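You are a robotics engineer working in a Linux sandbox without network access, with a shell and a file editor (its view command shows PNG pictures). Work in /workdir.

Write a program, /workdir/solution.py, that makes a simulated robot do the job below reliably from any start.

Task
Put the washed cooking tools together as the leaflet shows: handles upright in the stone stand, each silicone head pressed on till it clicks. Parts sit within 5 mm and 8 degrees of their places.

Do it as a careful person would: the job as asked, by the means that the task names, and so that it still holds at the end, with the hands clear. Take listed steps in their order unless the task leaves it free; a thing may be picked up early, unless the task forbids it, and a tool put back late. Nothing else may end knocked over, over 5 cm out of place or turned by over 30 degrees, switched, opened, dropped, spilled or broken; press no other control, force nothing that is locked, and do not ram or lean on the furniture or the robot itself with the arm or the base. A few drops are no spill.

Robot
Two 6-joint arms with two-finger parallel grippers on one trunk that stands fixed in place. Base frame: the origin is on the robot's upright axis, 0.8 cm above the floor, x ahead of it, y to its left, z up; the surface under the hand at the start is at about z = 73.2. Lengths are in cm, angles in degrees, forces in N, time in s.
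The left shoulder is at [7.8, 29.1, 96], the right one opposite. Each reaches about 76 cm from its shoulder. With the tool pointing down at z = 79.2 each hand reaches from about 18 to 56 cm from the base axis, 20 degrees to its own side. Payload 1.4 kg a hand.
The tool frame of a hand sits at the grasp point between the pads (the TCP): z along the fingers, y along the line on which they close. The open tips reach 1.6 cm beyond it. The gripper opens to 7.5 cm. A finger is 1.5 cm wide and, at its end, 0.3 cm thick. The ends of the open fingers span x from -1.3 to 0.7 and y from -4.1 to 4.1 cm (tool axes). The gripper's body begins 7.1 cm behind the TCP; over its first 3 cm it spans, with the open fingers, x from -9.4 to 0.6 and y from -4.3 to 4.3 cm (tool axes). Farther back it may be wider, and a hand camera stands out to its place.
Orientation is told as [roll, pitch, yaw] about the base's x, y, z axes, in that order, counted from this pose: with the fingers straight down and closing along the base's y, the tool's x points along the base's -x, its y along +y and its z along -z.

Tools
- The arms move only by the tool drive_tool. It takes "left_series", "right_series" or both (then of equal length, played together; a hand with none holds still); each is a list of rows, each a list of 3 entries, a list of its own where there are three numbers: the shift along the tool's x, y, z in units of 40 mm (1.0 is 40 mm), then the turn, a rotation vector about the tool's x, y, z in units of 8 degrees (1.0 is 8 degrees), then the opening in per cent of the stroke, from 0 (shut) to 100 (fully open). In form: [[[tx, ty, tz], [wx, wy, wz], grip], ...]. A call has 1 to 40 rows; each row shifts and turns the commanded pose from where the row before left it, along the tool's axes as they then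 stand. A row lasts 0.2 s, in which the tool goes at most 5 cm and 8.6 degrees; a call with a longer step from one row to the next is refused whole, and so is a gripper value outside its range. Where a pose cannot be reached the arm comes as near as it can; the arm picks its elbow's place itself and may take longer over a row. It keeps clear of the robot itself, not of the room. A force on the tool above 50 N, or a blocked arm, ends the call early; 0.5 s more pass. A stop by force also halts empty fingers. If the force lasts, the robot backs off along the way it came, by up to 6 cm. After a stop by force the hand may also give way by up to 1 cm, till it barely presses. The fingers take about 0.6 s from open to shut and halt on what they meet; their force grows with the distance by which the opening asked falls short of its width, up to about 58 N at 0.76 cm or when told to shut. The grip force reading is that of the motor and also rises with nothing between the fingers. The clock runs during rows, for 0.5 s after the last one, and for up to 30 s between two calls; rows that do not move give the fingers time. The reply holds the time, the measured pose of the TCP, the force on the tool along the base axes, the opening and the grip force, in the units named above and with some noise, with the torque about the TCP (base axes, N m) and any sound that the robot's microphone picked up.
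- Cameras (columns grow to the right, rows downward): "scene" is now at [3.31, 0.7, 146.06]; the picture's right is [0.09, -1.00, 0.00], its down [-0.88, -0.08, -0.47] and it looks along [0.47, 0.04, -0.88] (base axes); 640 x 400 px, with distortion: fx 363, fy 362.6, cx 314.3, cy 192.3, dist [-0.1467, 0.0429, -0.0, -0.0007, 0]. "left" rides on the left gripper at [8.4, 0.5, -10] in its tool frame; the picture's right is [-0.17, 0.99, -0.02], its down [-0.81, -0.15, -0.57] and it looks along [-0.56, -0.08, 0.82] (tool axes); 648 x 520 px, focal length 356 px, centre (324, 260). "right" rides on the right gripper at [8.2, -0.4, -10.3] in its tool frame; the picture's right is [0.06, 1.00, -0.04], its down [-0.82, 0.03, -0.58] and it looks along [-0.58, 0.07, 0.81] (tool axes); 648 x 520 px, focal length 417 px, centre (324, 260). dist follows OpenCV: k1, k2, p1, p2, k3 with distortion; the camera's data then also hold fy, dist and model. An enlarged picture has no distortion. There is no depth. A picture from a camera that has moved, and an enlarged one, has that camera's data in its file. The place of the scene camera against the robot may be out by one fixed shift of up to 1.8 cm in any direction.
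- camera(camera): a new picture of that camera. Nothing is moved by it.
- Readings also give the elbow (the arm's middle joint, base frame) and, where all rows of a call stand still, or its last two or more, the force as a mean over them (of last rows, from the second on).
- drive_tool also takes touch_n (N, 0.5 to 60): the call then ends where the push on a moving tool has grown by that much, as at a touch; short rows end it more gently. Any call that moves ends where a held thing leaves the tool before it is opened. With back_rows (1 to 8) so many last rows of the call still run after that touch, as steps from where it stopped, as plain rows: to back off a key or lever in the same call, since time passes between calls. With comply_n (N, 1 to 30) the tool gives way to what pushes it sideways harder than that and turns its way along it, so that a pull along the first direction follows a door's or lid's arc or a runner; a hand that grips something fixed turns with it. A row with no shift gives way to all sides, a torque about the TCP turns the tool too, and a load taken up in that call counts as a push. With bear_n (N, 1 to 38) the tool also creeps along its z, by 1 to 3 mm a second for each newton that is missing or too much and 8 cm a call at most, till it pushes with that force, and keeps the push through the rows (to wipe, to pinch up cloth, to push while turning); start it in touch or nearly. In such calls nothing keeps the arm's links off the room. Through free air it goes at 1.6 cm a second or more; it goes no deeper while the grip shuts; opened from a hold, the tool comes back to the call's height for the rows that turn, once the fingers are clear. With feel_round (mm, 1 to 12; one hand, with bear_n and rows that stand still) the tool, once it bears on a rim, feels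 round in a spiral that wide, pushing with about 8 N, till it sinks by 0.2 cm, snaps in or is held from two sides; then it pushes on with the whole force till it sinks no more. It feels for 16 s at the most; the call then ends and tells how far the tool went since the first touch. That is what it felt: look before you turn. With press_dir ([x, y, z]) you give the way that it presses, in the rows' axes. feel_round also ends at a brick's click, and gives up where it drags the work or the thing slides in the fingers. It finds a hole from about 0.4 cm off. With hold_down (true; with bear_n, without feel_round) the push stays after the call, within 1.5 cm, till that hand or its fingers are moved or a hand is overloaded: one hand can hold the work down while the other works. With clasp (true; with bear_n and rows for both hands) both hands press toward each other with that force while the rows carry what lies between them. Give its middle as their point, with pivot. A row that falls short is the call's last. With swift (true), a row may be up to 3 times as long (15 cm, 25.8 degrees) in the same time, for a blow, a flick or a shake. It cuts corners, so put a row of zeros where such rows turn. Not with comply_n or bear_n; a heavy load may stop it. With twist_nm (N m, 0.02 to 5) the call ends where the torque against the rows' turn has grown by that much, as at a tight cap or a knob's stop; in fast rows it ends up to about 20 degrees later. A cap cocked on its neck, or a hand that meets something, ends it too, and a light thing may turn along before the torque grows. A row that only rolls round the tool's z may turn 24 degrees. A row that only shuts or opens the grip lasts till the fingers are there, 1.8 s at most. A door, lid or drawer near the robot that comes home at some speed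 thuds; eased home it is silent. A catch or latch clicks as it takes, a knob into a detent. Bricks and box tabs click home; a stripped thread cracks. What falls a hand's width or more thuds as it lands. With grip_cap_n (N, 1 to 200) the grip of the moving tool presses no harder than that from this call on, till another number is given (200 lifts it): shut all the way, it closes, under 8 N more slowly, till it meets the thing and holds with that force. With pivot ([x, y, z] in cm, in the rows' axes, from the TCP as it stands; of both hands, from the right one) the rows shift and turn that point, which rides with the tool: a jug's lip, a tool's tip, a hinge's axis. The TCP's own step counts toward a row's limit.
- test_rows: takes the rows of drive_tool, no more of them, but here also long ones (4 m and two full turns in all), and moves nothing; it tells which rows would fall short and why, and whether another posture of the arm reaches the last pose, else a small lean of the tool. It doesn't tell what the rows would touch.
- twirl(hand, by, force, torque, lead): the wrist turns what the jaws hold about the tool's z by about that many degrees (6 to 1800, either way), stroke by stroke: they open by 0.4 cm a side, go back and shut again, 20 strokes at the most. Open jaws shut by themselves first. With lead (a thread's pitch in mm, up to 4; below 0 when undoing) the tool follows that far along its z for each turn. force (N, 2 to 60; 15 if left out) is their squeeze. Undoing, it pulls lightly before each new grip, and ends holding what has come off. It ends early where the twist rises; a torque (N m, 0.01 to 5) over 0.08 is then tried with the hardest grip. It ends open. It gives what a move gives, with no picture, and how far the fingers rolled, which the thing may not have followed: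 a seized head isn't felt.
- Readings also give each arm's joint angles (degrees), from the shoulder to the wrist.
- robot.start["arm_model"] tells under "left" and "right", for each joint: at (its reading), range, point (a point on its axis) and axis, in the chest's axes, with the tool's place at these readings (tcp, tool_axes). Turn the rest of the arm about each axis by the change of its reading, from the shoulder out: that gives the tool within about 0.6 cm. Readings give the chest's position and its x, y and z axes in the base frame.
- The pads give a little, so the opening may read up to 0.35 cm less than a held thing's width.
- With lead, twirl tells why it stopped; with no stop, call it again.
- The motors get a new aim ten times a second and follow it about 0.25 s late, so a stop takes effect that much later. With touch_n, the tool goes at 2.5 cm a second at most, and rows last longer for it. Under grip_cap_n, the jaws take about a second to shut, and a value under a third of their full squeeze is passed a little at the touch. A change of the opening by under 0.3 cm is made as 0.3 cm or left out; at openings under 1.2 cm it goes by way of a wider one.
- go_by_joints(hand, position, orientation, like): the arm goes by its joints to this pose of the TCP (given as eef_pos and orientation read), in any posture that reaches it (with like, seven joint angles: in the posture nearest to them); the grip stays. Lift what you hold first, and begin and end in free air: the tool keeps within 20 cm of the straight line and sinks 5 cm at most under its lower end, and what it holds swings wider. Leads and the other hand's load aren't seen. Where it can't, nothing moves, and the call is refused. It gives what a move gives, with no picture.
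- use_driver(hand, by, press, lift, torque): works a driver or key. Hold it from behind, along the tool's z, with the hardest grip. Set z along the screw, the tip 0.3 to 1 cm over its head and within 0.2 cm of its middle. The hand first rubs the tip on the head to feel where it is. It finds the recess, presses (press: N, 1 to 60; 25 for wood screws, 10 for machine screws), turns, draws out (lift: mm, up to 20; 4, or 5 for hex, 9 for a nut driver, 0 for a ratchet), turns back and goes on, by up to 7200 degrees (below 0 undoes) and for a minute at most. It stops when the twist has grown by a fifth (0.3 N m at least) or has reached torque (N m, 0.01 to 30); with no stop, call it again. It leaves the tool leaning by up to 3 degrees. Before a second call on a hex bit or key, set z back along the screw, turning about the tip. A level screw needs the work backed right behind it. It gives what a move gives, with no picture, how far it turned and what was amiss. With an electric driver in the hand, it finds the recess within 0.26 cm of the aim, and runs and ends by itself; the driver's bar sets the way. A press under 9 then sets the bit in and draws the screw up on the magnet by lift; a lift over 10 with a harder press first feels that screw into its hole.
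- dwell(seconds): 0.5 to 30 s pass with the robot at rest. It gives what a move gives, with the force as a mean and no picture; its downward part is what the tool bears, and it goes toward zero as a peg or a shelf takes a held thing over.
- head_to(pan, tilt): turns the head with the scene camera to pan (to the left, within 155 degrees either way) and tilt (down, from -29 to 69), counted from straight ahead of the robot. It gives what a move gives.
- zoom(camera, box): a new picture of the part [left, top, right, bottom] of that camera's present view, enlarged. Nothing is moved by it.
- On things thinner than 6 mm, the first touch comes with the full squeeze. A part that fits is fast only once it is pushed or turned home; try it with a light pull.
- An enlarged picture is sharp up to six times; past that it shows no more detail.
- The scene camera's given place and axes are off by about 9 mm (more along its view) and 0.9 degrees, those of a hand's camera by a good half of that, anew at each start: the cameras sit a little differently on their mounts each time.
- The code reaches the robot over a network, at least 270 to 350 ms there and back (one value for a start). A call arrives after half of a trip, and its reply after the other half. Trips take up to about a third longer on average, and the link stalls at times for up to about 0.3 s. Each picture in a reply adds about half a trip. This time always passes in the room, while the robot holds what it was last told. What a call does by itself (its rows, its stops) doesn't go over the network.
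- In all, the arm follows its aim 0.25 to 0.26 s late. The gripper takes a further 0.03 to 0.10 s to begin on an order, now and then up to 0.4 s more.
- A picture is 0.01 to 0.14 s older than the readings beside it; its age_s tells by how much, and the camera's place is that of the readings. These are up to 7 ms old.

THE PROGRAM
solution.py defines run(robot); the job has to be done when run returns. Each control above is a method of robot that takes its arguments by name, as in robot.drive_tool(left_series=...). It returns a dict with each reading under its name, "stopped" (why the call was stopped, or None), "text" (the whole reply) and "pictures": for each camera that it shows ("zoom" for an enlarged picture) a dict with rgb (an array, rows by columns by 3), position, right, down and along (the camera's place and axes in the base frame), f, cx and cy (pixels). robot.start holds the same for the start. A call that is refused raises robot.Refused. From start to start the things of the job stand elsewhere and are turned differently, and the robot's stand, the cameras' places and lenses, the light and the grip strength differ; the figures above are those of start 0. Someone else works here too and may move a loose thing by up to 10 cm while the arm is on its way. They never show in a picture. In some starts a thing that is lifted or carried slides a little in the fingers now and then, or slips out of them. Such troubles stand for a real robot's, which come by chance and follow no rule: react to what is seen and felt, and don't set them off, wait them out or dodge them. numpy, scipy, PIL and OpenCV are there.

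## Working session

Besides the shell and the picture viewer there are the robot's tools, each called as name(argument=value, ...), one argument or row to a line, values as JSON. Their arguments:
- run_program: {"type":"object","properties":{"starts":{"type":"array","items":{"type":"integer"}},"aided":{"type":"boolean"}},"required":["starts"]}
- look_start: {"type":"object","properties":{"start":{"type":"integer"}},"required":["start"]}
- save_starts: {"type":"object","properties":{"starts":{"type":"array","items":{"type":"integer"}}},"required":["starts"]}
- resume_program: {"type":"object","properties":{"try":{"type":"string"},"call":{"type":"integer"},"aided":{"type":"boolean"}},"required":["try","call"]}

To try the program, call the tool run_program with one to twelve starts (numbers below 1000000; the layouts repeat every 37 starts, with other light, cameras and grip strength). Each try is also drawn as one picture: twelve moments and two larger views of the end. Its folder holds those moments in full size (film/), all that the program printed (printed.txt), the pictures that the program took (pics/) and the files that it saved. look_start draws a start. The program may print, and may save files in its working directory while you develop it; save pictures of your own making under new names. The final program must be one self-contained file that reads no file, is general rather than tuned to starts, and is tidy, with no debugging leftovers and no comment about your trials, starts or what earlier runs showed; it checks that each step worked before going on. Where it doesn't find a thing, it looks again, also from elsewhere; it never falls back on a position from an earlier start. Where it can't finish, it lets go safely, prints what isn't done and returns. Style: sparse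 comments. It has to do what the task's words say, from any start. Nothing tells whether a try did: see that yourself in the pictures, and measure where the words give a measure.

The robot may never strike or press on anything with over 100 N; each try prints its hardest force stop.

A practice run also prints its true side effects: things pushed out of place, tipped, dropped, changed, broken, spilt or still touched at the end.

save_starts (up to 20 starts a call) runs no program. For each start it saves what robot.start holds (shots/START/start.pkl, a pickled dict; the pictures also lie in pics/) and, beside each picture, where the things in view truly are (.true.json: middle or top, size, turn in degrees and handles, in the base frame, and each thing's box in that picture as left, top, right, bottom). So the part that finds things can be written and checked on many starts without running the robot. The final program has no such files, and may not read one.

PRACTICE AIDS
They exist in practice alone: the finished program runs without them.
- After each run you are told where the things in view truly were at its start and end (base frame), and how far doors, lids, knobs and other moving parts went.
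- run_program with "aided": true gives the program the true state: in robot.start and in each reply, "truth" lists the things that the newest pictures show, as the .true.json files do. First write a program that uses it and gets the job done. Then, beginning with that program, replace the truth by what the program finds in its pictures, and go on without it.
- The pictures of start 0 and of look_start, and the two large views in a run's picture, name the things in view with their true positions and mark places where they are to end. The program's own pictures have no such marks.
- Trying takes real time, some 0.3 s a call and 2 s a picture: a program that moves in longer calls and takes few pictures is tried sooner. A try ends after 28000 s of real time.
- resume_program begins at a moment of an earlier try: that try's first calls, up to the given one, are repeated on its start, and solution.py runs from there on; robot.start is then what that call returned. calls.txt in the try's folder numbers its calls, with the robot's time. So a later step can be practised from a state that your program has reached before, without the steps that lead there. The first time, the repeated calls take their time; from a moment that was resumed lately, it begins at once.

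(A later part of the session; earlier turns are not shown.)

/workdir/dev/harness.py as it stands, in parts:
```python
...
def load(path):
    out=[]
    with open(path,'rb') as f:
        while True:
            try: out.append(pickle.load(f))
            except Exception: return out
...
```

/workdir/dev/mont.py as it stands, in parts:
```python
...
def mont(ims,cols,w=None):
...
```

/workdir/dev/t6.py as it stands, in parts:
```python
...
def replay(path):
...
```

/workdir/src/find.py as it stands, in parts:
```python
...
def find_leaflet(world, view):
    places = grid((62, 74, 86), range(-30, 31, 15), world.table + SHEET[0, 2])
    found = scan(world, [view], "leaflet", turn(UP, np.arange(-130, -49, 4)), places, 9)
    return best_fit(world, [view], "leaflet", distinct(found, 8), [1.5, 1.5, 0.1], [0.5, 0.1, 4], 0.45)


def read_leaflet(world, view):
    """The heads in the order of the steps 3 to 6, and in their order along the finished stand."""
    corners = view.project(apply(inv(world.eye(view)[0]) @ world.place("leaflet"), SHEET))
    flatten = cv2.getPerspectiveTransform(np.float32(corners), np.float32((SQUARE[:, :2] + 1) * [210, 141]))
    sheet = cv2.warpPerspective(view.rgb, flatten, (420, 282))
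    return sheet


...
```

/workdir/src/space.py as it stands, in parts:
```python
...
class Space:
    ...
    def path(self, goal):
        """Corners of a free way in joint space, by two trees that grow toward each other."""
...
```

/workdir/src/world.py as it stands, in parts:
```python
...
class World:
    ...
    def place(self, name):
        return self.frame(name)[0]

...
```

```bash
cd /workdir && cat src/space.py src/rig.py
```

```text
from world import *

# ---- Keeping clear ----

TABLE_GUESS = 73.7
SWING = np.array([0.9, 0.9, 0.8, 0.55, 0.5, 0.3])
RANDOM = np.random.default_rng(0)


class Trouble(Exception):
    pass


def box_gaps(spheres, boxes):
    """Distance of each sphere from the nearest box."""
    back, halves = np.float32(inv(boxes[0])), np.float32(boxes[1])
    centres = np.float32(spheres[..., :3]).reshape(-1, 3).T
    x, y, z = (abs(back[:, i, :3] @ centres + back[:, i, 3:]) - halves[:, i:i + 1] for i in range(3))
    gaps = np.sqrt(x.clip(0) ** 2 + y.clip(0) ** 2 + z.clip(0) ** 2) + np.maximum(np.maximum(x, y), z).clip(None, 0)
    return gaps.min(0, initial=99).reshape(spheres.shape[:-1]) - spheres[..., 3]


def sphere_gap(a, b):
    p, q = a[..., :3], b[..., :3]
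    squares = dot(p, p)[..., :, None] + dot(q, q)[..., None, :] - 2 * p @ np.swapaxes(q, -1, -2)
    return (np.sqrt(squares.clip(0)) - a[..., :, None, 3] - b[..., None, :, 3]).min((-1, -2))


def slab(low, high):
    return shift([(np.add(low, high)) / 2]), np.array([np.subtract(high, low) / 2])


def joined(*boxes):
    return tuple(np.concatenate(column) for column in zip(*boxes))


def surroundings(world, ignore=(), floor=0.0):
    """Boxes of the table (raised by floor), the trunk, the edge of the work area and all that lies about."""
    table, middle = (world.table, world.value["stand"][1, 3]) if "stand" in world.holder else (TABLE_GUESS, 0.0)
    free = [name for name, holder in world.holder.items() if not holder]
    racks = [(pose(p=[world.value[name][:3, 3] - UP * (0.6 * world.scale + 2)]), np.array([[11.0, 8.0, 2.0]]))
             for name in free if name in HANDLES and abs(world.value[name][2, 2]) < 0.04]
    return joined(slab((0, -150, 0), (200, 150, table + floor)), slab((-40, -7, 0), (9, 7, 170)),
                  slab((-40, -42, 0), (13, 42, 90)), slab((-40, -200, 0), (200, min(middle - 68, -55), 200)),
                  world.boxes(name for name in free if name not in ignore), *racks)


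def laden(world, hand):
    name = world.held(hand)
    load = [carry(world.value[name], SHAPES[name].spheres * world.scale)] if name else []
    return np.vstack(load + [world.gripper(hand)])


class Space:
    """Clearance of one arm from some boxes, from itself and, if asked, from the other arm as it stands."""

    def __init__(self, world, hand, boxes, on_tool=None, alone=False):
        self.world, self.hand, self.boxes, other = world, hand, boxes, OTHER[hand]
        self.on_tool = laden(world, hand) if on_tool is None else on_tool
        self.other = None if alone else world.spheres(other, world.joints[other], laden(world, other))

    def gap(self, q):
        spheres = self.world.spheres(self.hand, q, self.on_tool)
        gap = np.minimum(box_gaps(spheres[..., 2:, :], self.boxes).min(-1),
                         sphere_gap(spheres[..., :10, :], spheres[..., len(LINK_RADII):, :]))
        return gap if self.other is None else np.minimum(gap, sphere_gap(spheres, self.other))

    def passes(self, a, b, margin):
        line = np.linspace(a, b, int(norm((b - a) * SWING) / np.clip(margin, 0.7, 2)) + 2)
        return all(self.gap(q).min() >= margin for q in (line[len(line) // 8::len(line) // 4 + 1], line))

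    def path(self, goal):
        """Corners of a free way in joint space, by two trees that grow toward each other."""
        start = self.world.joints[self.hand]
        tightest = self.gap(np.array([start, goal])).min()
        margin = min(2.5, tightest - 0.2 * abs(tightest) - 0.01)
        if self.passes(start, goal, margin):
            return [start, goal]
        low = np.maximum(np.minimum(start, goal) - [30, 35, 35, 70, 70, 70], LIMITS[:, 0] + 9)
        high = np.minimum(np.maximum(start, goal) + [30, 25, 25, 70, 70, 70], LIMITS[:, 1] - 9)
        trees = [[[start]], [[goal]]]

        def nearest(tree, q):
            return tree[norm((np.array([branch[-1] for branch in tree]) - q) * SWING).argmin()]

        for n in range(1500):
            q = RANDOM.uniform(low, high)
            branch = nearest(trees[n % 2], q)
            q = branch[-1] + (q - branch[-1]) * min(1, RANDOM.uniform(4, 25) / norm((q - branch[-1]) * SWING))
            if self.passes(branch[-1], q, margin):
                trees[n % 2].append(branch + [q])
                rest = nearest(trees[1 - n % 2], q)
                if self.passes(q, rest[-1], margin):
                    return self.shortened((branch + [q] + rest[::-1])[::1 - 2 * (n % 2)], margin)
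        raise Trouble(f"no free way for the {self.hand} arm")

    def shortened(self, corners, margin):
        for _ in range(3):
            fine = [q for a, b in zip(corners, corners[1:]) for q in np.linspace(a, b, 4)[1:]]
            corners = corners[:1]
            while fine:
                n = next((n for n in range(len(fine) - 1, 0, -1) if self.passes(corners[-1], fine[n], margin)), 0)
                corners, fine = corners + [fine[n]], fine[n + 1:]
            corners.reverse()
        return corners[::-1]


def viewpoint(world, hand, targets, nearest, cost, floor=7.0, shun=None):
    """Joint angles from which the hand's camera sees the targets; cost(joints, lines of sight) chooses among them."""
    n, middle, other = 8000, targets.mean(0), OTHER[hand]
    azimuth, slope = RANDOM.uniform(0, 360, n), RANDOM.uniform(5, 85, n)
    R = turn(UP, azimuth) @ turn(LEFT, 90 + slope) @ turn(UP, RANDOM.uniform(0, 360, n))
    lenses = pose(R @ turn(AHEAD, -17), middle - R[..., 2] * RANDOM.uniform(nearest, 50, (n, 1)))
    q = world.reach(hand, lenses @ inv(world.value[hand, "eye"]))
    usable = leeway(q) > 10
    q, lenses = q[usable], lenses[usable]
    space = Space(world, hand, surroundings(world, floor=floor))
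    spheres = world.spheres(other, world.joints[other], world.gripper(other)) if shun is None else shun
    boxes = world.boxes(name for name, holder in world.holder.items() if not holder and name != "board"
                        and box_gaps(np.append(middle, 0)[None], world.boxes([name]))[0] > 1)
    found = []
    for rank, i in enumerate(np.argsort(cost(q, middle - lenses[:, :3, 3]))):
        if space.gap(q[i]) > 3 and sphere_gap(world.spheres(hand, q[i], space.on_tool), spheres) > 6:
            found.append((hidden(lenses[i, :3, 3], targets, spheres, boxes).mean() + rank / len(q) / 2, i))
            if len(found) >= 60 or min(found)[0] <= rank / len(q) / 2:
                break
    return q[min(found)[1]] if found else None
from space import *

# ---- Moving the arms and taking pictures ----

PARKED = {hand: ik(hand, pose(turn(UP, 20 * side) @ turn(LEFT, -20) @ DOWN, (31, 42 * side, 100)))
          for hand, side in SIDE.items()}


class Rig:
    def __init__(self, robot, world):
        self.robot, self.world, self.reply = robot, world, robot.start
        self.aim = dict(world.joints)
        self.grip = dict(world.opening)
        self.plain = {camera: View(picture, camera, world) for camera, picture in robot.start["pictures"].items()}

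    def drive(self, hand, joints, **options):
        """Plays one row for each set of joint angles; tells why it was stopped, if it was."""
        for first in range(0, len(joints), 40):
            chunk = np.array([self.aim[hand], *joints[first:first + 40]])
            poses = fk(hand, chunk)
            rows = [[(step[:3, 3] / 4).tolist(), (np.degrees(rotvec(step)) / 8).tolist(),
                     float(np.clip(self.grip[hand] / STROKE * 100, 0, 100))] for step in inv(poses[:-1]) @ poses[1:]]
            self.reply = self.robot.drive_tool(**{hand + "_series": rows}, **options)
            self.world.read(self.reply)
            self.aim[hand] = self.world.joints[hand] if self.reply["stopped"] else chunk[-1]
            if self.reply["stopped"]:
                return self.reply["stopped"]
        return None

    def follow(self, hand, joints, pace=1.0, **options):
        """Goes along a chain of joint angles, easing in and out."""
        fine = np.vstack([np.linspace(a, b, 12) for a, b in zip([self.aim[hand], *joints], joints)])
        poses = fk(hand, fine)
        cm, degrees = apart(poses[:-1], poses[1:])
        run = np.r_[0, np.cumsum(np.max([cm / 3.6, degrees / 7.6, abs(np.diff(fine, axis=0)).max(1) / 9], 0) / pace)]
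        steps = next(steps for count in itertools.count(1)
                     if (steps := np.minimum(np.arange(count) + 1, count - np.arange(count)).clip(0, 3) / 3).sum() >= run[-1])
        at = np.cumsum(steps) / steps.sum() * run[-1]
        return self.drive(hand, np.column_stack([np.interp(at, run, column) for column in fine.T]), **options)

    def travel(self, hand, goal, floor=5.0):
        if abs(goal - self.world.joints[hand]).max() < 1.5:
            return
        corners = Space(self.world, hand, surroundings(self.world, floor=floor)).path(goal)
        stopped = self.follow(hand, corners[1:])
        if stopped:
            raise Trouble(f"the {hand} arm was stopped: {stopped}")

    def fingers(self, hand, opening, **options):
        self.grip[hand] = opening
        return self.drive(hand, [self.aim[hand]] * 2, **options)

    def look(self, camera, point=None, radius=None):
        """A new picture: the whole view, or enlarged to that radius about a point."""
        if point is None:
            self.plain[camera] = View(self.robot.camera(camera=camera)["pictures"][camera], camera, self.world)
            return self.plain[camera]
        plain = self.plain[camera]
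        seen = apply(inv(self.lens(camera)), point)
        middle = plain.project(seen)
        if seen[2] < 3 or not plain.shows(middle):
            return None
        half = plain.size * np.clip(radius * plain.f / seen[2] / plain.size[1], 1 / 12, 0.499)
        middle = np.clip(middle, half, plain.size - half)
        reply = self.robot.zoom(camera=camera, box=np.round([*(middle - half), *(middle + half)]).tolist())
        return View(reply["pictures"]["zoom"], camera, self.world)

    def lens(self, camera):
        if camera in SIDE:
            return self.world.place(camera) @ self.world.value[camera, "eye"]
        return self.world.eye(self.plain[camera])[0]
```

```bash
cd /workdir && cat src/find.py src/route.py
```

```text
from rig import *

# ---- Finding things ----

FLAT = turn(AHEAD, 90)


def on_level(world, view, pixels, height):
    lens = world.eye(view)[0]
    rays = view.rays(pixels) @ lens[:3, :3].T
    return lens[:3, 3] + rays * (height - lens[2, 3]) / np.minimum(rays[..., 2:], -0.01)


def measure(world, views, name, least=0.65):
    fit = Fit(world, views, name)
    if fit.quality >= least:
        fit.accept()
    return fit.quality >= least


def best_fit(world, views, name, guesses, cm, degrees, least):
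    """Tries each guess and keeps the one that fits best; the thing stays unknown if none is good enough."""
    tried = []
    for guess in guesses:
        world.put(name, guess, cm, degrees)
        fit = Fit(world, views, name)
        tried.append((fit.quality - 0.002 * fit.surprise, guess, fit))
    if not tried or max(score for score, _, _ in tried) < least:
        world.holder.pop(name, None)
        return None
    _, guess, fit = max(tried, key=lambda trial: trial[0])
    world.put(name, guess @ nudge(fit.gain[world.index[name]] @ fit.d), cm, degrees)
    return fit


def stand_guesses(world, view):
    """Poses at which four dark spots lie evenly in a row on grey."""
    plain = cv2.morphologyEx(view.rgb, cv2.MORPH_CLOSE, np.ones((int(view.f / 22) | 1,) * 2))
    dark = (view.rgb.mean(2) < 0.6 * plain.mean(2)) & (likeness(plain, chroma(plain) / 2, "grey") > 0.5)
    _, _, stats, centres = cv2.connectedComponentsWithStats(np.uint8(dark))
    spots = on_level(world, view, centres[1:][stats[1:, 4] > (view.f / 140) ** 2], TABLE_GUESS + STAND_HEIGHT)
    rows = []
    for a, b in itertools.combinations(spots, 2):
        if 0.82 < norm(a - b) / (3 * PITCH) < 1.18:
            miss = max(norm(spots - a - (b - a) * share).min() for share in (1 / 3, 2 / 3))
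            rows.append((miss, pose(turn(UP, np.degrees(np.arctan2(*(b - a)[1::-1])) % 180 - 180), (a + b) / 2)))
    return [T for miss, T in sorted(rows, key=lambda row: row[0])[:8] if miss < 0.8]


def balance_white(world, view):
    top = np.array([[x, y, 0] for x in np.linspace(-13, 13, 14) for y in (-2.4, 2.4)]) * world.scale
    pixels = view.project(apply(inv(world.eye(view)[0]) @ world.place("stand"), top))
    world.cast[view.camera][:] = np.median(chroma(sample(view.rgb, pixels[None])[0]), 0) - [0.02, 0.05]


def scan(world, views, name, turns, places, reach):
    """Slides a thing's outline, turned in each way, about each place; gives poses, the best first."""
    shape, found = SHAPES[name], []
    size = np.diag([world.size(shape)] * 3 + [1])
    backs = [inv(world.eye(view)[0]) for view in views]
    seen = np.array([apply(back, places) for back in backs])
    room = np.array([(view.size / 2 - abs(view.project(p) - view.size / 2)).min(1) / view.f * p[:, 2].clip(0)
                     for view, p in zip(views, seen)])
    for n, view in enumerate(views):
        mine = np.flatnonzero((room.argmax(0) == n) & (room[n] > 0))
        if not len(mine):
            continue
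        maps = EdgeMaps(view, shape.colour, max(1, round(view.f / np.median(seen[n, mine, 2]) * shape.grain)))
        for i, R in itertools.product(mine, turns):
            M = backs[n] @ pose(R, places[i]) @ size
            points, normals = shape.contour(view, M)
            few = thin_out(normals, 48)
            if len(few) > 30:
                scores, shifts = maps.slide(view.project(apply(M, points[few])), normals[few], reach * view.f / M[2, 3])
                square = scores.reshape(-1, round(len(scores) ** 0.5))
                peaks = np.flatnonzero((square >= cv2.dilate(square, np.ones((9, 9)))) & (square > 0.15))
                peaks = peaks[np.argsort(-scores[peaks])[:4]]
                spots = on_level(world, view, view.project(seen[n, i]) + shifts[peaks], places[i][2])
                found += [(score, pose(R, spot)) for score, spot in zip(scores[peaks], spots)]
    return sorted(found, key=lambda entry: -entry[0])


def grid(xs, ys, height):
    return np.array([[x, y, height] for x in xs for y in ys], float)


def distinct(found, count):
    kept = []
    for _, T in found[:400]:
        if len(kept) < count and all(cm > 1.5 or degrees > 25 for cm, degrees in (apart(T, other) for other in kept)):
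            kept.append(T)
    return kept


def find_leaflet(world, view):
    places = grid((62, 74, 86), range(-30, 31, 15), world.table + SHEET[0, 2])
    found = scan(world, [view], "leaflet", turn(UP, np.arange(-130, -49, 4)), places, 9)
    return best_fit(world, [view], "leaflet", distinct(found, 8), [1.5, 1.5, 0.1], [0.5, 0.1, 4], 0.45)


def read_leaflet(world, view):
    """The heads in the order of the steps 3 to 6, and in their order along the finished stand."""
    corners = view.project(apply(inv(world.eye(view)[0]) @ world.place("leaflet"), SHEET))
    flatten = cv2.getPerspectiveTransform(np.float32(corners), np.float32((SQUARE[:, :2] + 1) * [210, 141]))
    sheet = cv2.warpPerspective(view.rgb, flatten, (420, 282))
    return sheet


def find_board(world, views):
    near = np.mean([world.place(name)[:3, 3] for name in HEADS if name in world.holder], 0)
    places = grid(near[0] + [-5, 5], near[1] + [-5, 5], world.table + BOARD_HEIGHT * world.scale)
    found = scan(world, views[:1], "board", turn(UP, np.arange(0, 90, 3)), places, 7)
    return best_fit(world, views, "board", distinct(found, 5), [0.7, 0.7, 0.25], [0.1, 0.1, 3], 0.5)


def spot_parts(world, views, names, xs, ys):
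    """Rough poses of parts of one kind, from their outlines."""
    shape, yaws = SHAPES[names[0]], turn(UP, np.arange(0, 360, 15))
    if names[0] in HANDLES:
        found = scan(world, views, names[0], turn(UP, np.arange(0, 180, 3)) @ FLAT, grid(xs, ys, world.table + 2), 7)
    else:
        lying = np.concatenate([yaws @ FLAT, yaws @ FLAT @ turn(UP, 90)])
        found = scan(world, views, names[0], lying, grid(xs, ys, world.table + 1.6), 7)
        found += scan(world, views, names[0], yaws[:12], grid(xs, ys, world.table + 1 + shape.length / 2), 7)
    for name in names:
        taken = world.boxes(other for other in world.holder if other != "board")
        free = [(score, T) for score, T in sorted(found, key=lambda entry: -entry[0])[:600]
                if (box_gaps(carry(T, shape.spheres[::3] * world.scale), taken) < 0).mean() < 0.3]
        guesses = [T @ pose(turn(LEFT, flip)) for T in distinct(free, 6) for flip in (0, 180)[:1 + (T[2, 2] < 0.5)]]
        best_fit(world, views, name, guesses, 0.5, [4, 4, 10], 0.45)


def pin_down(world, views, name):
    """Refines a rough pose from several sides, trying each end and each face up."""
    T = world.place(name)
    if T[2, 2] > 0.7:
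        upright = pose(turn(UP, np.degrees(np.arctan2(T[1, 0], T[0, 0]))), T[:3, 3])
        guesses, degrees = upright @ pose(turn(UP, np.arange(0, 180, 30))), [1.5, 1.5, 12]
    else:
        level = pose(turn(UP, np.degrees(np.arctan2(T[0, 2], -T[1, 2]))) @ FLAT, T[:3, 3])
        rolls, degrees = ((0, 90), [4, 3, 2]) if name in HANDLES else (range(0, 180, 30), [7, 6, 12])
        guesses = [level @ pose(turn(LEFT, flip) @ turn(UP, roll)) for flip in (0, 180) for roll in rolls]
    if best_fit(world, views, name, guesses, 0.8, degrees, 0.4) and measure(world, views, name, 0.65):
        return True
    world.holder.pop(name, None)
    return False
from find import *
import functools

# ---- Choosing grasps and hand-overs ----

BACK_OFF = 6.5
SWAP_COST = 2.0
# Where a part may be held: closing axis, height from its lower end, cost.
HOLDS = {"handle": [(axis, height, 0.0) for axis in (AHEAD, LEFT) for height in (3, 6, 9, 12, 14.6)],
         "head": [(AHEAD, 1.1, 0.0), (LEFT, 1.3, 0.1), (LEFT, 3, 0.4), (LEFT, 5.2, 0.9), (LEFT, 6.5, 1.1),
                  (LEFT, 7.7, 1.4), (AHEAD, 5.5, 1.6), (AHEAD, 7.2, 1.9)]}


def padded(spheres):
    """The gripper with room to spare, more of it away from the fingertips."""
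    return spheres + np.outer(np.clip(0.17 - 0.08 * spheres[:, 2], 0, 1), [0, 0, 0, 1])


class Grasp:
    """A tool pose in a part's frame, with the width that it grips and the opening that it needs."""

    def __init__(self, world, name, T, cost=0.0):
        x, y, z = apply(inv(T), SHAPES[name].skin * world.scale).T
        back = np.interp(-z, -FINGER[:, 0], FINGER[:, 2], right=-9.4)
        self.pose, self.cost = T, cost
        self.width, passing, at_pads = (2 * abs(y[where]).max(initial=0) for where in (
            (z < 1.3) & (x < 0.7) & (x > back), (z < 1.9) & (x < 1.3) & (x > back - 0.6), np.hypot(x, z - 0.6) < 1.1))
        self.opening = min(STROKE, passing + 1.5)
        self.sound = self.width < at_pads + 0.15 and not ((z < -5.5) & (x < 2)).any()
        self.open, self.shut = world.gripper("left", self.opening), world.gripper("left", self.width)
        self.swept = carry(T @ shift(np.outer([0, 2.5, 5], -UP)), self.open).reshape(-1, 4)

    def suits(self, other):
        return all(sphere_gap(a.swept[:n], carry(b.pose, b.shut)) > 0.8
                   for n in (len(self.open), None) for a, b in ((self, other), (other, self)))


def hold_poses(world, name, shallow=0.0):
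    pad = np.array([-0.3 + 0.55 * shallow, 0, 0.3 + shallow])
    for (axis, height, cost), lean, flip in itertools.product(
            HOLDS["handle" if name in HANDLES else "head"], range(-180, 180, 15), (1, -1)):
        way = turn(axis, lean) @ -UP
        R = np.column_stack([np.cross(flip * axis, way), flip * axis, way])
        yield pose(R, UP * (height - SHAPES[name].length / 2) * world.scale - R @ pad), cost


def overlap(world, name):
    return (HOLE_DEPTH if name in HANDLES else TENON) * world.scale


class Router:
    """Finds the cheapest way for a part from where it is to its seat, with up to two hand-overs."""

    def __init__(self, world, name, seat, ease=0.0):
        self.world, self.name, self.seat, self.ease = world, name, seat, ease
        self.boxes = surroundings(world, ignore=[name])
        self.body = SHAPES[name].spheres * world.scale
        self.grasps = [g for g in (Grasp(world, name, *hold) for hold in hold_poses(world, name)) if g.sound]
        places = RANDOM.uniform((29, -16, world.table + 12), (50, 16, world.table + 38), (5000, 3))
        self.spots = pose(Rotation.random(len(places), RANDOM).as_matrix(), places)
        self.spot_costs = 0.025 * (places[:, 2] - world.table - 12) + 0.06 * (38 - places[:, 0]).clip(0)
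        self.ending, self.room, self.onward = map(functools.cache, (self.ending, self.room, self.onward))

    def clearance(self, hand, legs, boxes):
        """Least leeway and least gap over legs of tool poses, each with the spheres that ride on the tool."""
        joints = [self.world.reach(hand, poses) for poses, _ in legs]
        room = min(leeway(q).min() for q in joints) + 3 * self.ease
        if room < 5:
            return room, -1.0
        return room, min(Space(self.world, hand, boxes, on_tool, alone=True).gap(q).min()
                         for q, (_, on_tool) in zip(joints, legs))

    def ending(self, hand, grasp):
        """Cost of setting the part into its seat with this hand and grasp."""
        T = self.seat @ grasp.pose
        if leeway(self.world.reach(hand, T)) < 0:
            return np.inf
        shut, opened = (padded(self.world.gripper(hand, width)) for width in (grasp.width, grasp.opening))
        room, gap = self.clearance(hand, [
            (shift(np.outer(np.linspace(0, overlap(self.world, self.name) + 2.5, 4), UP)) @ T, shut),
            (T @ shift(np.outer(np.linspace(0, BACK_OFF, 4), -UP)), opened)], self.boxes)
        if gap < 0.15 - 0.4 * self.ease:
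            return np.inf
        lever = norm((T[:3, 2] * 20 + T[:3, 0] * 4.4)[:2])
        return 1.5 * grasp.cost + lever / 20 + ramp(T[2, 0], -0.2, 0.6) + 6 / room + 0.2 / (gap + 0.5)

    def room(self, hand, grasp):
        return leeway(self.world.reach(hand, self.spots @ grasp.pose))

    def meeting(self, hand, given, taken):
        """Cost and pose of the part for passing it from this hand to the other."""
        room = np.minimum(self.room(hand, given), self.room(OTHER[hand], taken)) + 3 * self.ease
        costs = self.spot_costs + 10 / room.clip(0.1)
        order = [i for i in np.argsort(costs)[:48] if room[i] > 9]
        for batch in (order[first:first + 8] for first in range(0, len(order), 8)):
            fine, arms = box_gaps(carry(self.spots[batch], self.body), self.boxes).min(1) > 4, []
            for side, grasp in ((hand, given), (OTHER[hand], taken)):
                q = self.world.reach(side, self.spots[batch] @ grasp.pose @ shift([[[0, 0, 0]], [-UP * BACK_OFF]]))
                arms.append(self.world.spheres(side, q, self.world.gripper(side)[2 * len(FINGER_SPHERES):]))
                fine &= (leeway(q) > 5).all(0) & (Space(self.world, side, self.boxes, self.world.gripper(side),
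                                                       alone=True).gap(q) > 3 - self.ease).all(0)
            for a, b in (arms, arms[::-1]):
                fine &= (sphere_gap(a, b[0]) > 2.5).all(0)
            if fine.any():
                return costs[batch[fine.argmax()]], self.spots[batch[fine.argmax()]]
        return np.inf, None

    def onward(self, hand, grasp, swaps):
        """Cost from this grasp on, and the next hand-over (pose of the part, other grasp) if there is one."""
        best = self.ending(hand, grasp), None
        if swaps:
            hopes = [self.ending(OTHER[hand], g) if swaps == 1 else g.cost + SWAP_COST + 3 for g in self.grasps]
            for hope, taken in sorted(zip(hopes, self.grasps), key=lambda entry: entry[0]):
                if SWAP_COST + 0.8 + hope >= best[0]:
                    break
                if grasp.suits(taken):
                    cost, spot = self.meeting(hand, grasp, taken)
                    if swaps > 1 and spot is not None:
                        hope = min(hope, taken.cost + self.onward(OTHER[hand], taken, 1)[0]) if np.isfinite(
                            self.onward(OTHER[hand], taken, 1)[0]) else np.inf
                    if SWAP_COST + cost + hope < best[0]:
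                        best = SWAP_COST + cost + hope, (spot, taken)
        return best

    def picks(self):
        """Ways to take the part up: cost, hand, grasp."""
        lying, found = self.world.place(self.name), {}
        for shallow, hand in itertools.product((0, 0.2, 0.4, 0.55, 0.7, 0.85), SIDE):
            holds = list(hold_poses(self.world, self.name, shallow))
            poses = lying @ np.array([T for T, _ in holds])
            for n in np.flatnonzero((leeway(self.world.reach(hand, poses)) > 2) & (poses[:, 2, 2] < 0)):
                if (hand, n) in found or not (grasp := Grasp(self.world, self.name, *holds[n])).sound:
                    continue
                shut, opened = (padded(self.world.gripper(hand, width)) for width in (grasp.width, grasp.opening))
                room, gap = self.clearance(hand, [(poses[n] @ shift(np.outer([0, 1, 3, BACK_OFF], -UP)), opened),
                                                  (shift(np.outer([0, 3, 6], UP)) @ poses[n], shut)], self.boxes)
                if gap > -0.25 * self.ease:
                    found[hand, n] = grasp.cost / 2 + 2.5 * shallow ** 3 + 4 / room, hand, grasp
        return sorted(found.values(), key=lambda pick: pick[0])

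    def first_grasp(self, shunned=()):
        picks = [pick for pick in self.picks()
                 if all(norm(np.divide(apart(pick[2].pose, T), [1.5, 20])) > 1 for T in shunned)]
        for swaps in (1, 2):
            routes = []
            for cost, hand, grasp in picks:
                rest = self.onward(hand, grasp, swaps if len(routes) < 12 // swaps ** 2 else 0)[0]
                routes += [(cost + rest, hand, grasp)] * bool(np.isfinite(rest))
            if routes:
                return min(routes, key=lambda route: route[0])
        return None
```

```bash
cd /workdir && cat dev/harness.py dev/dbg.py dev/e6.py dev/e5.py dev/mock1.py dev/t6.py
```

```text
"""Logging / replay wrapper."""
import pickle,time,os,sys,cv2,numpy as np,traceback
def load(path):
    out=[]
    with open(path,'rb') as f:
        while True:
            try: out.append(pickle.load(f))
            except Exception: return out
def unpack(r):
    if 'pictures' not in r: return r
    r=dict(r);r['pictures']={c:dict(p,rgb=cv2.imdecode(p['rgb'],1)) for c,p in r['pictures'].items()};return r
def pack(r):
    if 'pictures' not in r: return r
    r=dict(r);r['pictures']={c:dict(p,rgb=cv2.imencode('.png',np.ascontiguousarray(p['rgb']))[1]) for c,p in r['pictures'].items()};return r
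class End(BaseException): pass
class Refused(Exception): pass
class Logged:
    def __init__(s,robot=None,replay=None,upto=None,out='log.pkl'):
        s.robot=robot;s.old=load(replay) if replay else [];s.n=0;s.warned=False
        if upto is not None: s.old=s.old[:upto+1]
        s.Refused=robot.Refused if robot else Refused
        s.f=open(out,'wb') if robot else None
        s.start=unpack(s.old[0][2]) if s.old else robot.start
        s.truth={};s.last=s.start;s.save('start',{},s.start);s.t0=time.time();s.pics=0
    def save(s,name,k,r):
        if s.f: pickle.dump((name,k,pack(r)),s.f);s.f.flush()
        if 'time_s' in r: s.time=r['time_s']
        if r.get('truth'): s.truth=r['truth']
    def __getattr__(s,name):
        def call(**k):
            s.n+=1;s.pics+=name in('camera','zoom')
            if s.n<len(s.old):
                n,k0,r=s.old[s.n]
                if n!=name or list(k)!=list(k0) or k.get('camera')!=k0.get('camera'): raise End(f'diverged at {s.n}: {name} {list(k)} vs {n} {list(k0)}')
                r=unpack(r)
            elif s.robot is None: raise End('end of log')
            else: r=getattr(s.robot,name)(**k)
            s.save(name,k,r);s.last=r
            return r
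        return call
import sys,pickle,time
sys.path[:0]=['/workdir/src','/workdir/dev']
import numpy as np, cv2
from mont import mont
np.set_printoptions(precision=2,suppress=True,linewidth=170)
def draw(view,sights,text=''):
    im=np.ascontiguousarray(np.uint8(view.rgb)[...,::-1])
    for s in sights:
        if s.view is not view: continue
        g=getattr(s,'good',np.zeros(len(s.pixels)))
        if len(g)!=len(s.pixels): g=np.zeros(len(s.pixels))
        for p,k in zip(s.pixels,g): cv2.circle(im,tuple(np.int32(p*16).tolist()),20,(0,255,0) if k>.5 else (0,0,255),-1,cv2.LINE_AA,4)
    cv2.putText(im,text,(5,22),0,.7,(0,0,0),4);cv2.putText(im,text,(5,22),0,.7,(255,255,255),2)
    return im
import sys,time;sys.path[:0]=['/workdir/src','/workdir/dev']
from find import *
from harness import Logged
def run(robot):
    t=time.time();robot=Logged(robot);w=World(robot.start);rig=Rig(robot,w)
    for h in SIDE:
        Fit(w,[rig.plain[h]],h).accept()
    for h in SIDE: rig.travel(h,PARKED[h],14)
    robot.head_to(pan=4,tilt=53);rig.look('scene')
    v=rig.look('scene',[47,0,77],22)
    f=best_fit(w,[v],'stand',stand_guesses(w,v),[1.5,1.5,1.5],[.05,.05,2],.5);balance_white(w,v)
    rig.look('scene',[72,5,87],30)
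    for y in (40,-32): rig.look('scene',[46,y,76],17)
    w.put('leaflet',pose(turn(UP,-90)@turn(AHEAD,70),[65,0,87]),1,1)
    S=w.place('stand');out=[]
    for h in SIDE:
        seen=[]
        for i in range(5):
            q=viewpoint(w,h,apply(S,SHAPES['stand'].holes),22,lambda q,d:norm(d)+60*(unit(d)[:,2]+.7).clip(0)+.35*norm((q-w.joints[h])*SWING)-np.min([norm((q-p)*SWING).clip(0,55) for p in seen]+[0*q[:,0]+99],0),13)
            rig.travel(h,q,13);seen.append(q);v=rig.look(h);f=Fit(w,[v],'stand');out.append(round(float(f.quality),2))
            if f.quality>.5:f.accept()
        seen=[];P=np.array([[46,38,76.]]) if h=='left' else np.array([[46,S[1,3]*.8-29,76.]])
        for i in range(3):
            q=viewpoint(w,h,P,24,lambda q,d:.03*norm(d)+2*(unit(d)[:,2]+.75).clip(0)+.01*norm((q-w.joints[h])*SWING)-np.min([norm(unit(d)-p) for p in seen]+[0*q[:,0]+.8],0),13)
            rig.travel(h,q,13);v=rig.look(h);seen.append(unit(P[0]-rig.lens(h)[:3,3]))
        rig.travel(h,PARKED[h],13)
    print(out,robot.time,round(time.time()-t),round(time.process_time()))
OFF={'left':np.array([-0.43,0.82,-0.69,0.01,-1.45,-2.12]),'right':np.array([-0.74,0.25,0.05,0.82,-0.78,4.7])}
def cmdof(h,T): 
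    q,m=ik(h,T);assert m>0,(q,m);return fk(h,q-OFF[h])
def run(robot):
    sc=robot.start['pictures']['scene']
    L,R=A(robot,'left'),A(robot,'right')
    R.joint(tool([24,-42,99],y=-20))
    for T in [tool([49.5,0,79.5],0,-45,-30),tool([49.5,0,79.5],0,-50,-85)]:
        L.g=0;L.joint(cmdof('left',pose(p=UP*8)@T));L.shift([0,0,-8],5);L.shift([0,0,-.9],3);L.shift([0,0,0],2)
        q0=ik('left',read_pose(L.last,'left'))[0];J=jacobian('left',q0)*57.3;J[:3]/=100;c=ik('left',L.cmd)[0];T0=read_pose(L.last,'left');K=np.array([200,200,200,10,10,10])/57.3
        for i in range(9):
            q=ik('left',read_pose(L.last,'left'))[0];T1=read_pose(L.last,'left')
            W=np.r_[L.last['left_contact_force'],L.last['left_moment']];print('dp',T1[:3,3]-T0[:3,3],'dq',q-c,'tau',J.T@W,'F',W[:3],L.last['stopped'] or '')
            keep(robot.camera(camera='left'),'press');LOG[-1][1].update(read=L.last,cmd=L.cmd,tau=J.T@W)
            if i==8 or np.linalg.norm(T1[:3,3]-T0[:3,3])>1.5: break
            e=np.r_[T0[:2,3]-T1[:2,3],0,rotvec(T0[:3,:3]@T1[:3,:3].T)]
            c=c+J.T@[0,0,-3,0,0,0]/K+.7*np.linalg.solve(jacobian('left',q0),e);L.joint(fk('left',c),.7);L.shift([0,0,0],2)
        L.joint(fk('left',q0),1);L.shift([0,0,12],6)
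    best=None
    for i in range(4000):
        TL=pose(Rotation.random(random_state=i).as_matrix(),[36,0,98]);ml=ik('left',TL)[1]
        if ml<5: continue
        for b in (90,270):
            TR=TL@pose(p=[0,0,.5])@pose(turn([0,1,0],90)@turn([0,0,1],b))@pose(turn([0,1,0],-30));m=min([ml]+[ik('right',TR@pose(p=[0,0,-d]))[1] for d in(2,12)])
            if (best is None or m>best[0]): best=(m,TR,TL)
    print(best[0]);_,TR,TL=best;L.g=35;L.joint(cmdof('left',TL));R.g=30;R.joint(cmdof('right',TR@pose(p=[0,0,-14])))
    for d in [10,8,7,6,5.5]:
        rows=R.rows([cmdof('right',TR@pose(p=[0,0,-d]))]);print(robot.test_rows(right_series=rows)['text'])
        R.joint(cmdof('right',TR@pose(p=[0,0,-d])),1);R.rep(d);L.last=R.last;L.rep('  L')
    for d in [5,4,3,2,1,0,-2]: print(d,robot.test_rows(right_series=R.rows([cmdof('right',TR@pose(p=[0,0,-d]))]))['text'])
    zoomat(robot,'scene',sc,TL[:3,3],20)
    R.joint(cmdof('right',TR@pose(p=[0,0,-12])));dump()
from dbg import *
from route import *
import json
def mock(s):
    d=pickle.load(open(f'shots/{s}/start.pkl','rb'));w=World(d);th={}
    for c in ['scene','left','right']:
        for t in json.load(open(f'shots/{s}/pics/000_{c}.true.json'))['things']: th[(t['name'],tuple(t['centre']))]=t
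    th=list(th.values());S=[t for t in th if 'stand' in t['name']][0];k=S['size'][0]/30;w.value['scale'][0]=k
    w.put('stand',pose(turn(UP,S['yaw']%180-180),S['centre'][:2]+[S['foot_top_z'][1]]),.1,.1);hs=iter(HANDLES)
    w.put('leaflet',pose(turn(UP,-90),[max(68,S['centre'][0]+abs(np.cos(np.radians(S['yaw'])))*15+13),S['centre'][1],w.table+13.2]),.1,.1)
    for t in th:
        n=t['name'].split()[0];T=pose(turn(UP,t['yaw'])@turn(AHEAD,t['tilt']),t['centre'])
        if n=='pegged': w.put('board',pose(T[:3,:3],t['centre'][:2]+[w.table+1.2*k]),.1,.1)
        if n=='beech': w.put(next(hs),pose(turn(UP,t['yaw'])@turn(AHEAD,-90),t['centre']),.1,.1)
        if n in HEADS: w.put(n,T,.1,.1)
    w.joints=dict(PARKED);return w
def seat(w,name,i):
    k=w.scale;h=(SHAPES[HANDLES[0]].length/2-HOLE_DEPTH) if name in HANDLES else SHAPES[HANDLES[0]].length-HOLE_DEPTH-TENON+SHAPES[name].length/2
    return w.place('stand')@shift((SHAPES['stand'].holes[i]+UP*h)*k)
def desc(w,n,g):
    T=g.pose;return '%s%.1f/%.0f%s'%('wt'[int(abs(T[1,1])>.7)],apply(T,[-.3,0,.3])[2]/w.scale+SHAPES[n].length/2,np.degrees(np.arccos(np.clip(-T[2,2],-1,1))),'du'[int(T[2,0]>0)])
if __name__=='__main__':
  for s in sys.argv[1:]:
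    w=mock(s);H=apply(w.place('stand'),SHAPES['stand'].holes);order=[0,1,2,3][::1 if H[0,0]>H[3,0] else -1];o=[];t=time.time()
    for name,i in zip(HANDLES+HEADS,order*2):
        if name not in w.holder: o.append('-');continue
        for ease in (0,1):
            r=Router(w,name,seat(w,name,i),ease);f=r.first_grasp()
            if f: break
        if not f: o.append('%s FAIL(%d,%s)'%(name[:3],len(r.picks()),[sum(np.isfinite([r.ending(h,g) for g in r.grasps])) for h in SIDE]))
        else:
            c,h,g=f;txt='%s%s %.1f %s:%s'%(name[:1],'!'*ease,c,h[0].upper(),desc(w,name,g))
            while True:
                c,nx=r.onward(h,g,1)
                if not np.isfinite(c): c,nx=r.onward(h,g,2)
                if nx is None: break
                h=OTHER[h];g=nx[1];txt+='>'+desc(w,name,g)
            o.append(txt)
        w.put(name,seat(w,name,i),.1,.1)
    print(s,'%.0fs'%(time.time()-t),' | '.join(o),flush=True)
from dbg import *
import harness
from find import *
def replay(path):
    L=harness.load(path);st=harness.unpack(L[0][2]);w=World(st);V={'scene':[],'left':[],'right':[]};truth={}
    for h in SIDE: Fit(w,[View(st['pictures'][h],h,w)],h).accept()
    for n,k,r in L:
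        for t in r.get('truth',[]): truth[t['name'],tuple(t['centre'])]=t
        if n=='drive_tool': w.read(r)
        if n in('camera','zoom'):
            c=k['camera'];v=View(list(harness.unpack(r)['pictures'].values())[0],c,w);V[c].append(v)
            if c=='scene' and len(V[c])==2: best_fit(w,[v],'stand',stand_guesses(w,v),1.5,[.05,.05,2],.5);measure(w,[v],'stand');balance_white(w,v)
            if c!='scene' and len(V[c])<=5: Fit(w,[v],'stand').accept();balance_white(w,v)
    return w,V,list(truth.values())
def err(w,truth,name):
    if name not in w.holder: return name+' MISSING'
    T=w.place(name);c=[t for t in truth if {'board':'pegged'}.get(name,name.split()[0]) in t['name']]
    if not c: return ''
    t=min(c,key=lambda t:norm(T[:3,3]-t['centre']))
    return '%s %s %.0f'%(name[:3],(T[:3,3]-t['centre']-w.off).round(1),(np.degrees(np.arctan2(T[1,0],T[0,0]))-t['yaw']+90)%180-90)
if __name__=='__main__':
  ims=[];sh=[]
  for s in sys.argv[1:]:
    w,V,truth=replay(f'runs/010_start{s}/log.pkl');t=time.time();S=[t for t in truth if 'stand' in t['name']][0];w.off=w.place('stand')[:3,3]-[*S['centre'][:2],S['foot_top_z'][1]]
    f=find_leaflet(w,V['scene'][2]);print(s,'off',w.off,'leaflet',f and round(f.quality,2),err(w,truth,'leaflet'))
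    if f: sh.append(np.uint8(read_leaflet(w,V['scene'][2]))[...,::-1])
    xs=range(26,70,12)
    spot_parts(w,V['scene'][3:4],HANDLES,xs,range(18,60,12))
    for n in HEADS: spot_parts(w,V['scene'][4:5],[n],xs,range(-52,0,12))
    t1=time.time();fs=[];o=[]
    for n in HANDLES+HEADS+('board',):
        vs=V['scene'][3:4]+V['left'][5:] if n in HANDLES else V['scene'][4:5]+V['right'][5:]
        f=find_board(w,vs) if n=='board' else n in w.holder and pin_down(w,vs,n)
        f=f and Fit(w,vs,n)
        o.append('%s q%.2f'%(err(w,truth,n),f.quality if f else 0));fs+=f.sights if f else []
    print('   ',' | '.join(o),'t %.1f %.1f'%(t1-t,time.time()-t1))
    ims+=[draw(v,fs,s) for v in V['scene'][3:5]+V['right'][5:7]]
    pickle.dump(w,open(f'dev/w{s}.pkl','wb'))
  cv2.imwrite('view/a.png',mont(ims,4,430));cv2.imwrite('view/b.png',mont(sh,3))
```

View /workdir/start0/pics/000_scene.png

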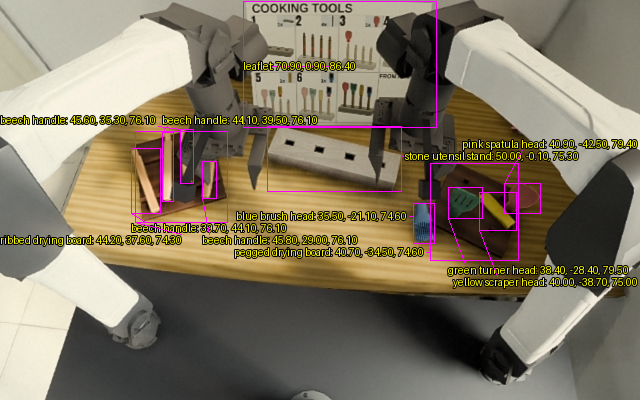

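```bash
cd /workdir && export OMP_NUM_THREADS=1 && cat > dev/t8.py <<'EOF'
from t6 import *
sh=[]
for s in sys.argv[1:]:
    w,V,truth=replay(f'runs/010_start{s}/log.pkl')
    f=find_leaflet(w,V['scene'][2]);print(s,f and f.quality,w.place('leaflet')[:3,3],w.place('stand')[:3,3])
    sh.append(np.uint8(read_leaflet(w,V['scene'][2]))[...,::-1])
cv2.imwrite('view/b.png',mont(sh,3))
EOF
python dev/t8.py 1 3 4 7 8 9; ls runs/00*/pics | head -80
```

```text
1 0.8589017911649796 [82.08 13.67 87.3 ] [48.21 -1.5  78.01]
3 0.8514208894363291 [76.3  16.39 86.81] [44.21  7.85 77.83]
4 0.8633722498136408 [77.54  9.96 87.05] [47.81  9.37 78.25]
7 0.8585762069505803 [75.43 -6.29 87.13] [45.42 -2.46 77.97]
8 0.8647058823529412 [81.31 -4.63 86.59] [49.76  0.16 77.4 ]
9 0.8647058823529412 [87.17  2.69 87.33] [59.62 -2.9  78.13]
runs/002_start1/pics:
000_left.json
000_left.png
000_right.json
000_right.png
000_scene.json
000_scene.png

runs/003_start5/pics:
000_left.json
000_left.png
000_right.json
000_right.png
000_scene.json
000_scene.png
001_zoom.json
001_zoom.png
002_zoom.json
002_zoom.png
003_zoom.json
003_zoom.png
004_zoom.json
004_zoom.png
005_zoom.json
005_zoom.png
006_zoom.json
006_zoom.png
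007_zoom.json
007_zoom.png
008_zoom.json
008_zoom.png
009_zoom.json
009_zoom.png
010_zoom.json
010_zoom.png
011_zoom.json
011_zoom.png
012_zoom.json
012_zoom.png
014_zoom.json
014_zoom.png

runs/004_start5/pics:
000_left.json
000_left.png
000_right.json
000_right.png
000_scene.json
000_scene.png
060_scene.json
060_scene.png

runs/005_start0/pics:
000_left.json
000_left.png
000_right.json
000_right.png
000_scene.json
000_scene.png
004_scene.json
004_scene.png
005_zoom.json
005_zoom.png
007_left.json
007_left.png
009_left.json
009_left.png
012_left.json
012_left.png
014_left.json
014_left.png
018_left.json
018_left.png
022_left.json
022_left.png
026_left.json
026_left.png
029_left.json
029_left.png
033_left.json
```

View /workdir/view/b.png

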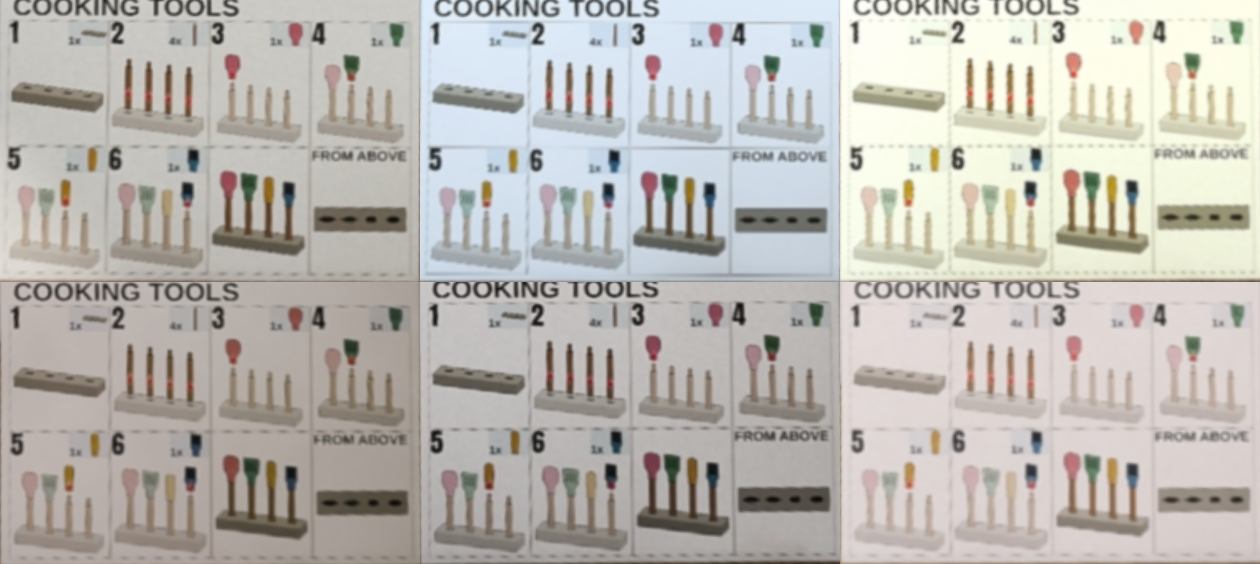

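```bash
cd /workdir && export OMP_NUM_THREADS=1 && python - <<'EOF'
import json,glob
o=[]
for s in range(20):
    th={}
    for c in ['scene','left','right']:
        for t in json.load(open(f'shots/{s}/pics/000_{c}.true.json'))['things']: th[(t['name'],tuple(t['centre']))]=t
    print(s,' '.join('%s(%.0f,%.0f)%s'%(t['name'][:3],*t['centre'][:2],'y%.0f'%t['yaw'] if 'stand' in t['name'] or 'leaf' in t['name'] else '') for t in th.values() if 'beech' not in t['name']))
print(json.dumps(list(th.values())[:2]))
import sys;sys.path.insert(0,'dev');import harness
L=harness.load('runs/010_start1/log.pkl');print({k:v for k,v in L[1][2].items() if k!='truth'})
EOF
```

```text
0 sto(50,-0)y-101 pin(41,-42) gre(38,-28) yel(40,-39) blu(36,-21) peg(41,-34) rib(44,38) lea(71,1)y-84
1 sto(48,-1)y-52 pin(52,-30) gre(43,-22) yel(58,-29) blu(48,-34) rib(46,39) peg(47,-26)
2 sto(43,6)y171 pin(52,-27) gre(39,-24) yel(46,-17) blu(47,-30) peg(45,-26) rib(45,35)
3 sto(44,8)y25 pin(52,-22) gre(39,-19) yel(44,-12) blu(58,-27) rib(49,37) peg(45,-22)
4 sto(48,9)y-35 pin(47,-28) gre(45,-15) yel(44,-25) blu(39,-17) peg(46,-22) rib(48,46)
5 sto(44,14)y171 pin(53,-18) gre(43,-11) yel(48,-11) blu(37,-17) rib(45,50) peg(47,-16)
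6 sto(44,13)y74 pin(52,-18) gre(40,-12) yel(45,-9) blu(37,-18) rib(47,44) peg(46,-16) lea(74,22)y-86
7 sto(45,-2)y24 pin(37,-36) gre(34,-26) yel(42,-25) blu(27,-36) peg(36,-32) rib(45,38)
8 sto(50,-0)y161 pin(56,-33) gre(46,-24) yel(49,-21) blu(43,-34) peg(51,-27) rib(47,38)
9 sto(59,-2)y72 pin(58,-35) gre(50,-26) yel(45,-23) blu(53,-32) rib(53,31) peg(54,-31)
10 sto(37,-12)y-78 pin(41,-44) gre(34,-35) yel(49,-42) blu(28,-32) peg(39,-40) rib(44,24)
11 sto(52,-14)y15 pin(56,-42) gre(47,-31) yel(52,-41) blu(46,-44) rib(59,25) peg(52,-36)
12 sto(54,12)y-55 pin(57,-21) gre(47,-15) yel(51,-13) blu(45,-9) rib(49,46) peg(52,-19)
13 sto(48,-8)y-34 pin(54,-41) gre(45,-32) yel(59,-38) blu(42,-44) rib(48,28) peg(50,-36)
14 sto(51,7)y146 pin(54,-21) gre(45,-13) yel(42,-22) blu(49,-12) rib(44,46) peg(50,-17)
15 sto(41,6)y88 pin(46,-26) gre(38,-16) yel(50,-28) blu(37,-31) peg(43,-21) rib(41,39)
16 sto(47,4)y-42 pin(48,-24) gre(38,-16) yel(41,-30) blu(33,-17) peg(43,-20) rib(50,38)
17 sto(42,3)y-30 pin(53,-26) gre(39,-22) yel(44,-24) blu(44,-17) rib(48,35) peg(46,-24)
18 sto(43,-7)y44 pin(48,-36) gre(41,-25) yel(53,-36) blu(38,-40) peg(45,-30) rib(47,33)
19 sto(43,0)y13 pin(42,-32) gre(33,-25) yel(44,-24) blu(32,-31) peg(39,-28) rib(40,43) lea(74,-5)y-87
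[{"name": "stone utensil stand", "centre": [43.3, 0.2, 76.1], "size": [28.0, 7.5, 3.9], "yaw": 13.0, "tilt": 0, "foot_top_z": [74.1, 78.1], "box": [393, 21, 509, 313]}, {"name": "beech handle", "centre": [42.8, 49.4, 77.0], "size": [1.8, 1.1, 17.5], "yaw": -108.0, "tilt": 90, "foot_top_z": [76.4, 77.5]}]
{'stopped': None, 'text': "time_s: 2.8\nleft_eef_pos: [30.91, 41.97, 100.02]\nleft_orientation: [0.0, -19.3, 20.3]\nleft_contact_force: [0.7, 0.7, -1.3]\nleft_moment: [0.05, 0.05, 0.03]\nleft_gripper_width: 7.49\nleft_gripper_force: 0.2\nleft_joint angles: [-26.0, -7.2, 0.0, 106.5, 61.5, 88.1, -5.4]\nleft_elbow: [4.79, 29.41, 122.18]\nright_eef_pos: [26.98, -45.41, 101.63]\nright_orientation: [-0.5, 0.0, -0.4]\nright_contact_force: [-0.6, 0.9, -0.4]\nright_moment: [-0.05, 0.03, 0.05]\nright_gripper_width: 7.49\nright_gripper_force: 0.0\nright_joint angles: [-31.0, 5.7, 0.0, 90.3, 83.7, 90.4, -30.7]\nright_elbow: [10.0, -32.4, 122.29]\nleft joints allow a turn about the tool's z of: [120.0, -130.0]\nchest position: [0.01, -0.0, 96.0]\nchest axes: [[1.0, 0.0, 0.0], [0.0, 1.0, 0.0], [0.0, 0.0, 1.0]]\nhead pan, tilt: [3.9, 58.2]", 'time_s': 2.8, 'left_eef_pos': [30.91, 41.97, 100.02], 'left_orientation': [0.0, -19.3, 20.3], 'left_contact_force': [0.7, 0.7, -1.3], 'left_moment': [0.05, 0.05, 0.03], 'left_gripper_width': 7.49, 'left_gripper_force': 0.2, 'left_joint angles': [-26.0, -7.2, 0.0, 106.5, 61.5, 88.1, -5.4], 'left_elbow': [4.79, 29.41, 122.18], 'right_eef_pos': [26.98, -45.41, 101.63], 'right_orientation': [-0.5, 0.0, -0.4], 'right_contact_force': [-0.6, 0.9, -0.4], 'right_moment': [-0.05, 0.03, 0.05], 'right_gripper_width': 7.49, 'right_gripper_force': 0.0, 'right_joint angles': [-31.0, 5.7, 0.0, 90.3, 83.7, 90.4, -30.7], 'right_elbow': [10.0, -32.4, 122.29], "left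 joints allow a turn about the tool's z of": [120.0, -130.0], 'chest position': [0.01, -0.0, 96.0], 'chest axes': [[1.0, 0.0, 0.0], [0.0, 1.0, 0.0], [0.0, 0.0, 1.0]], 'head pan, tilt': [3.9, 58.2], 'pictures': {}}
```

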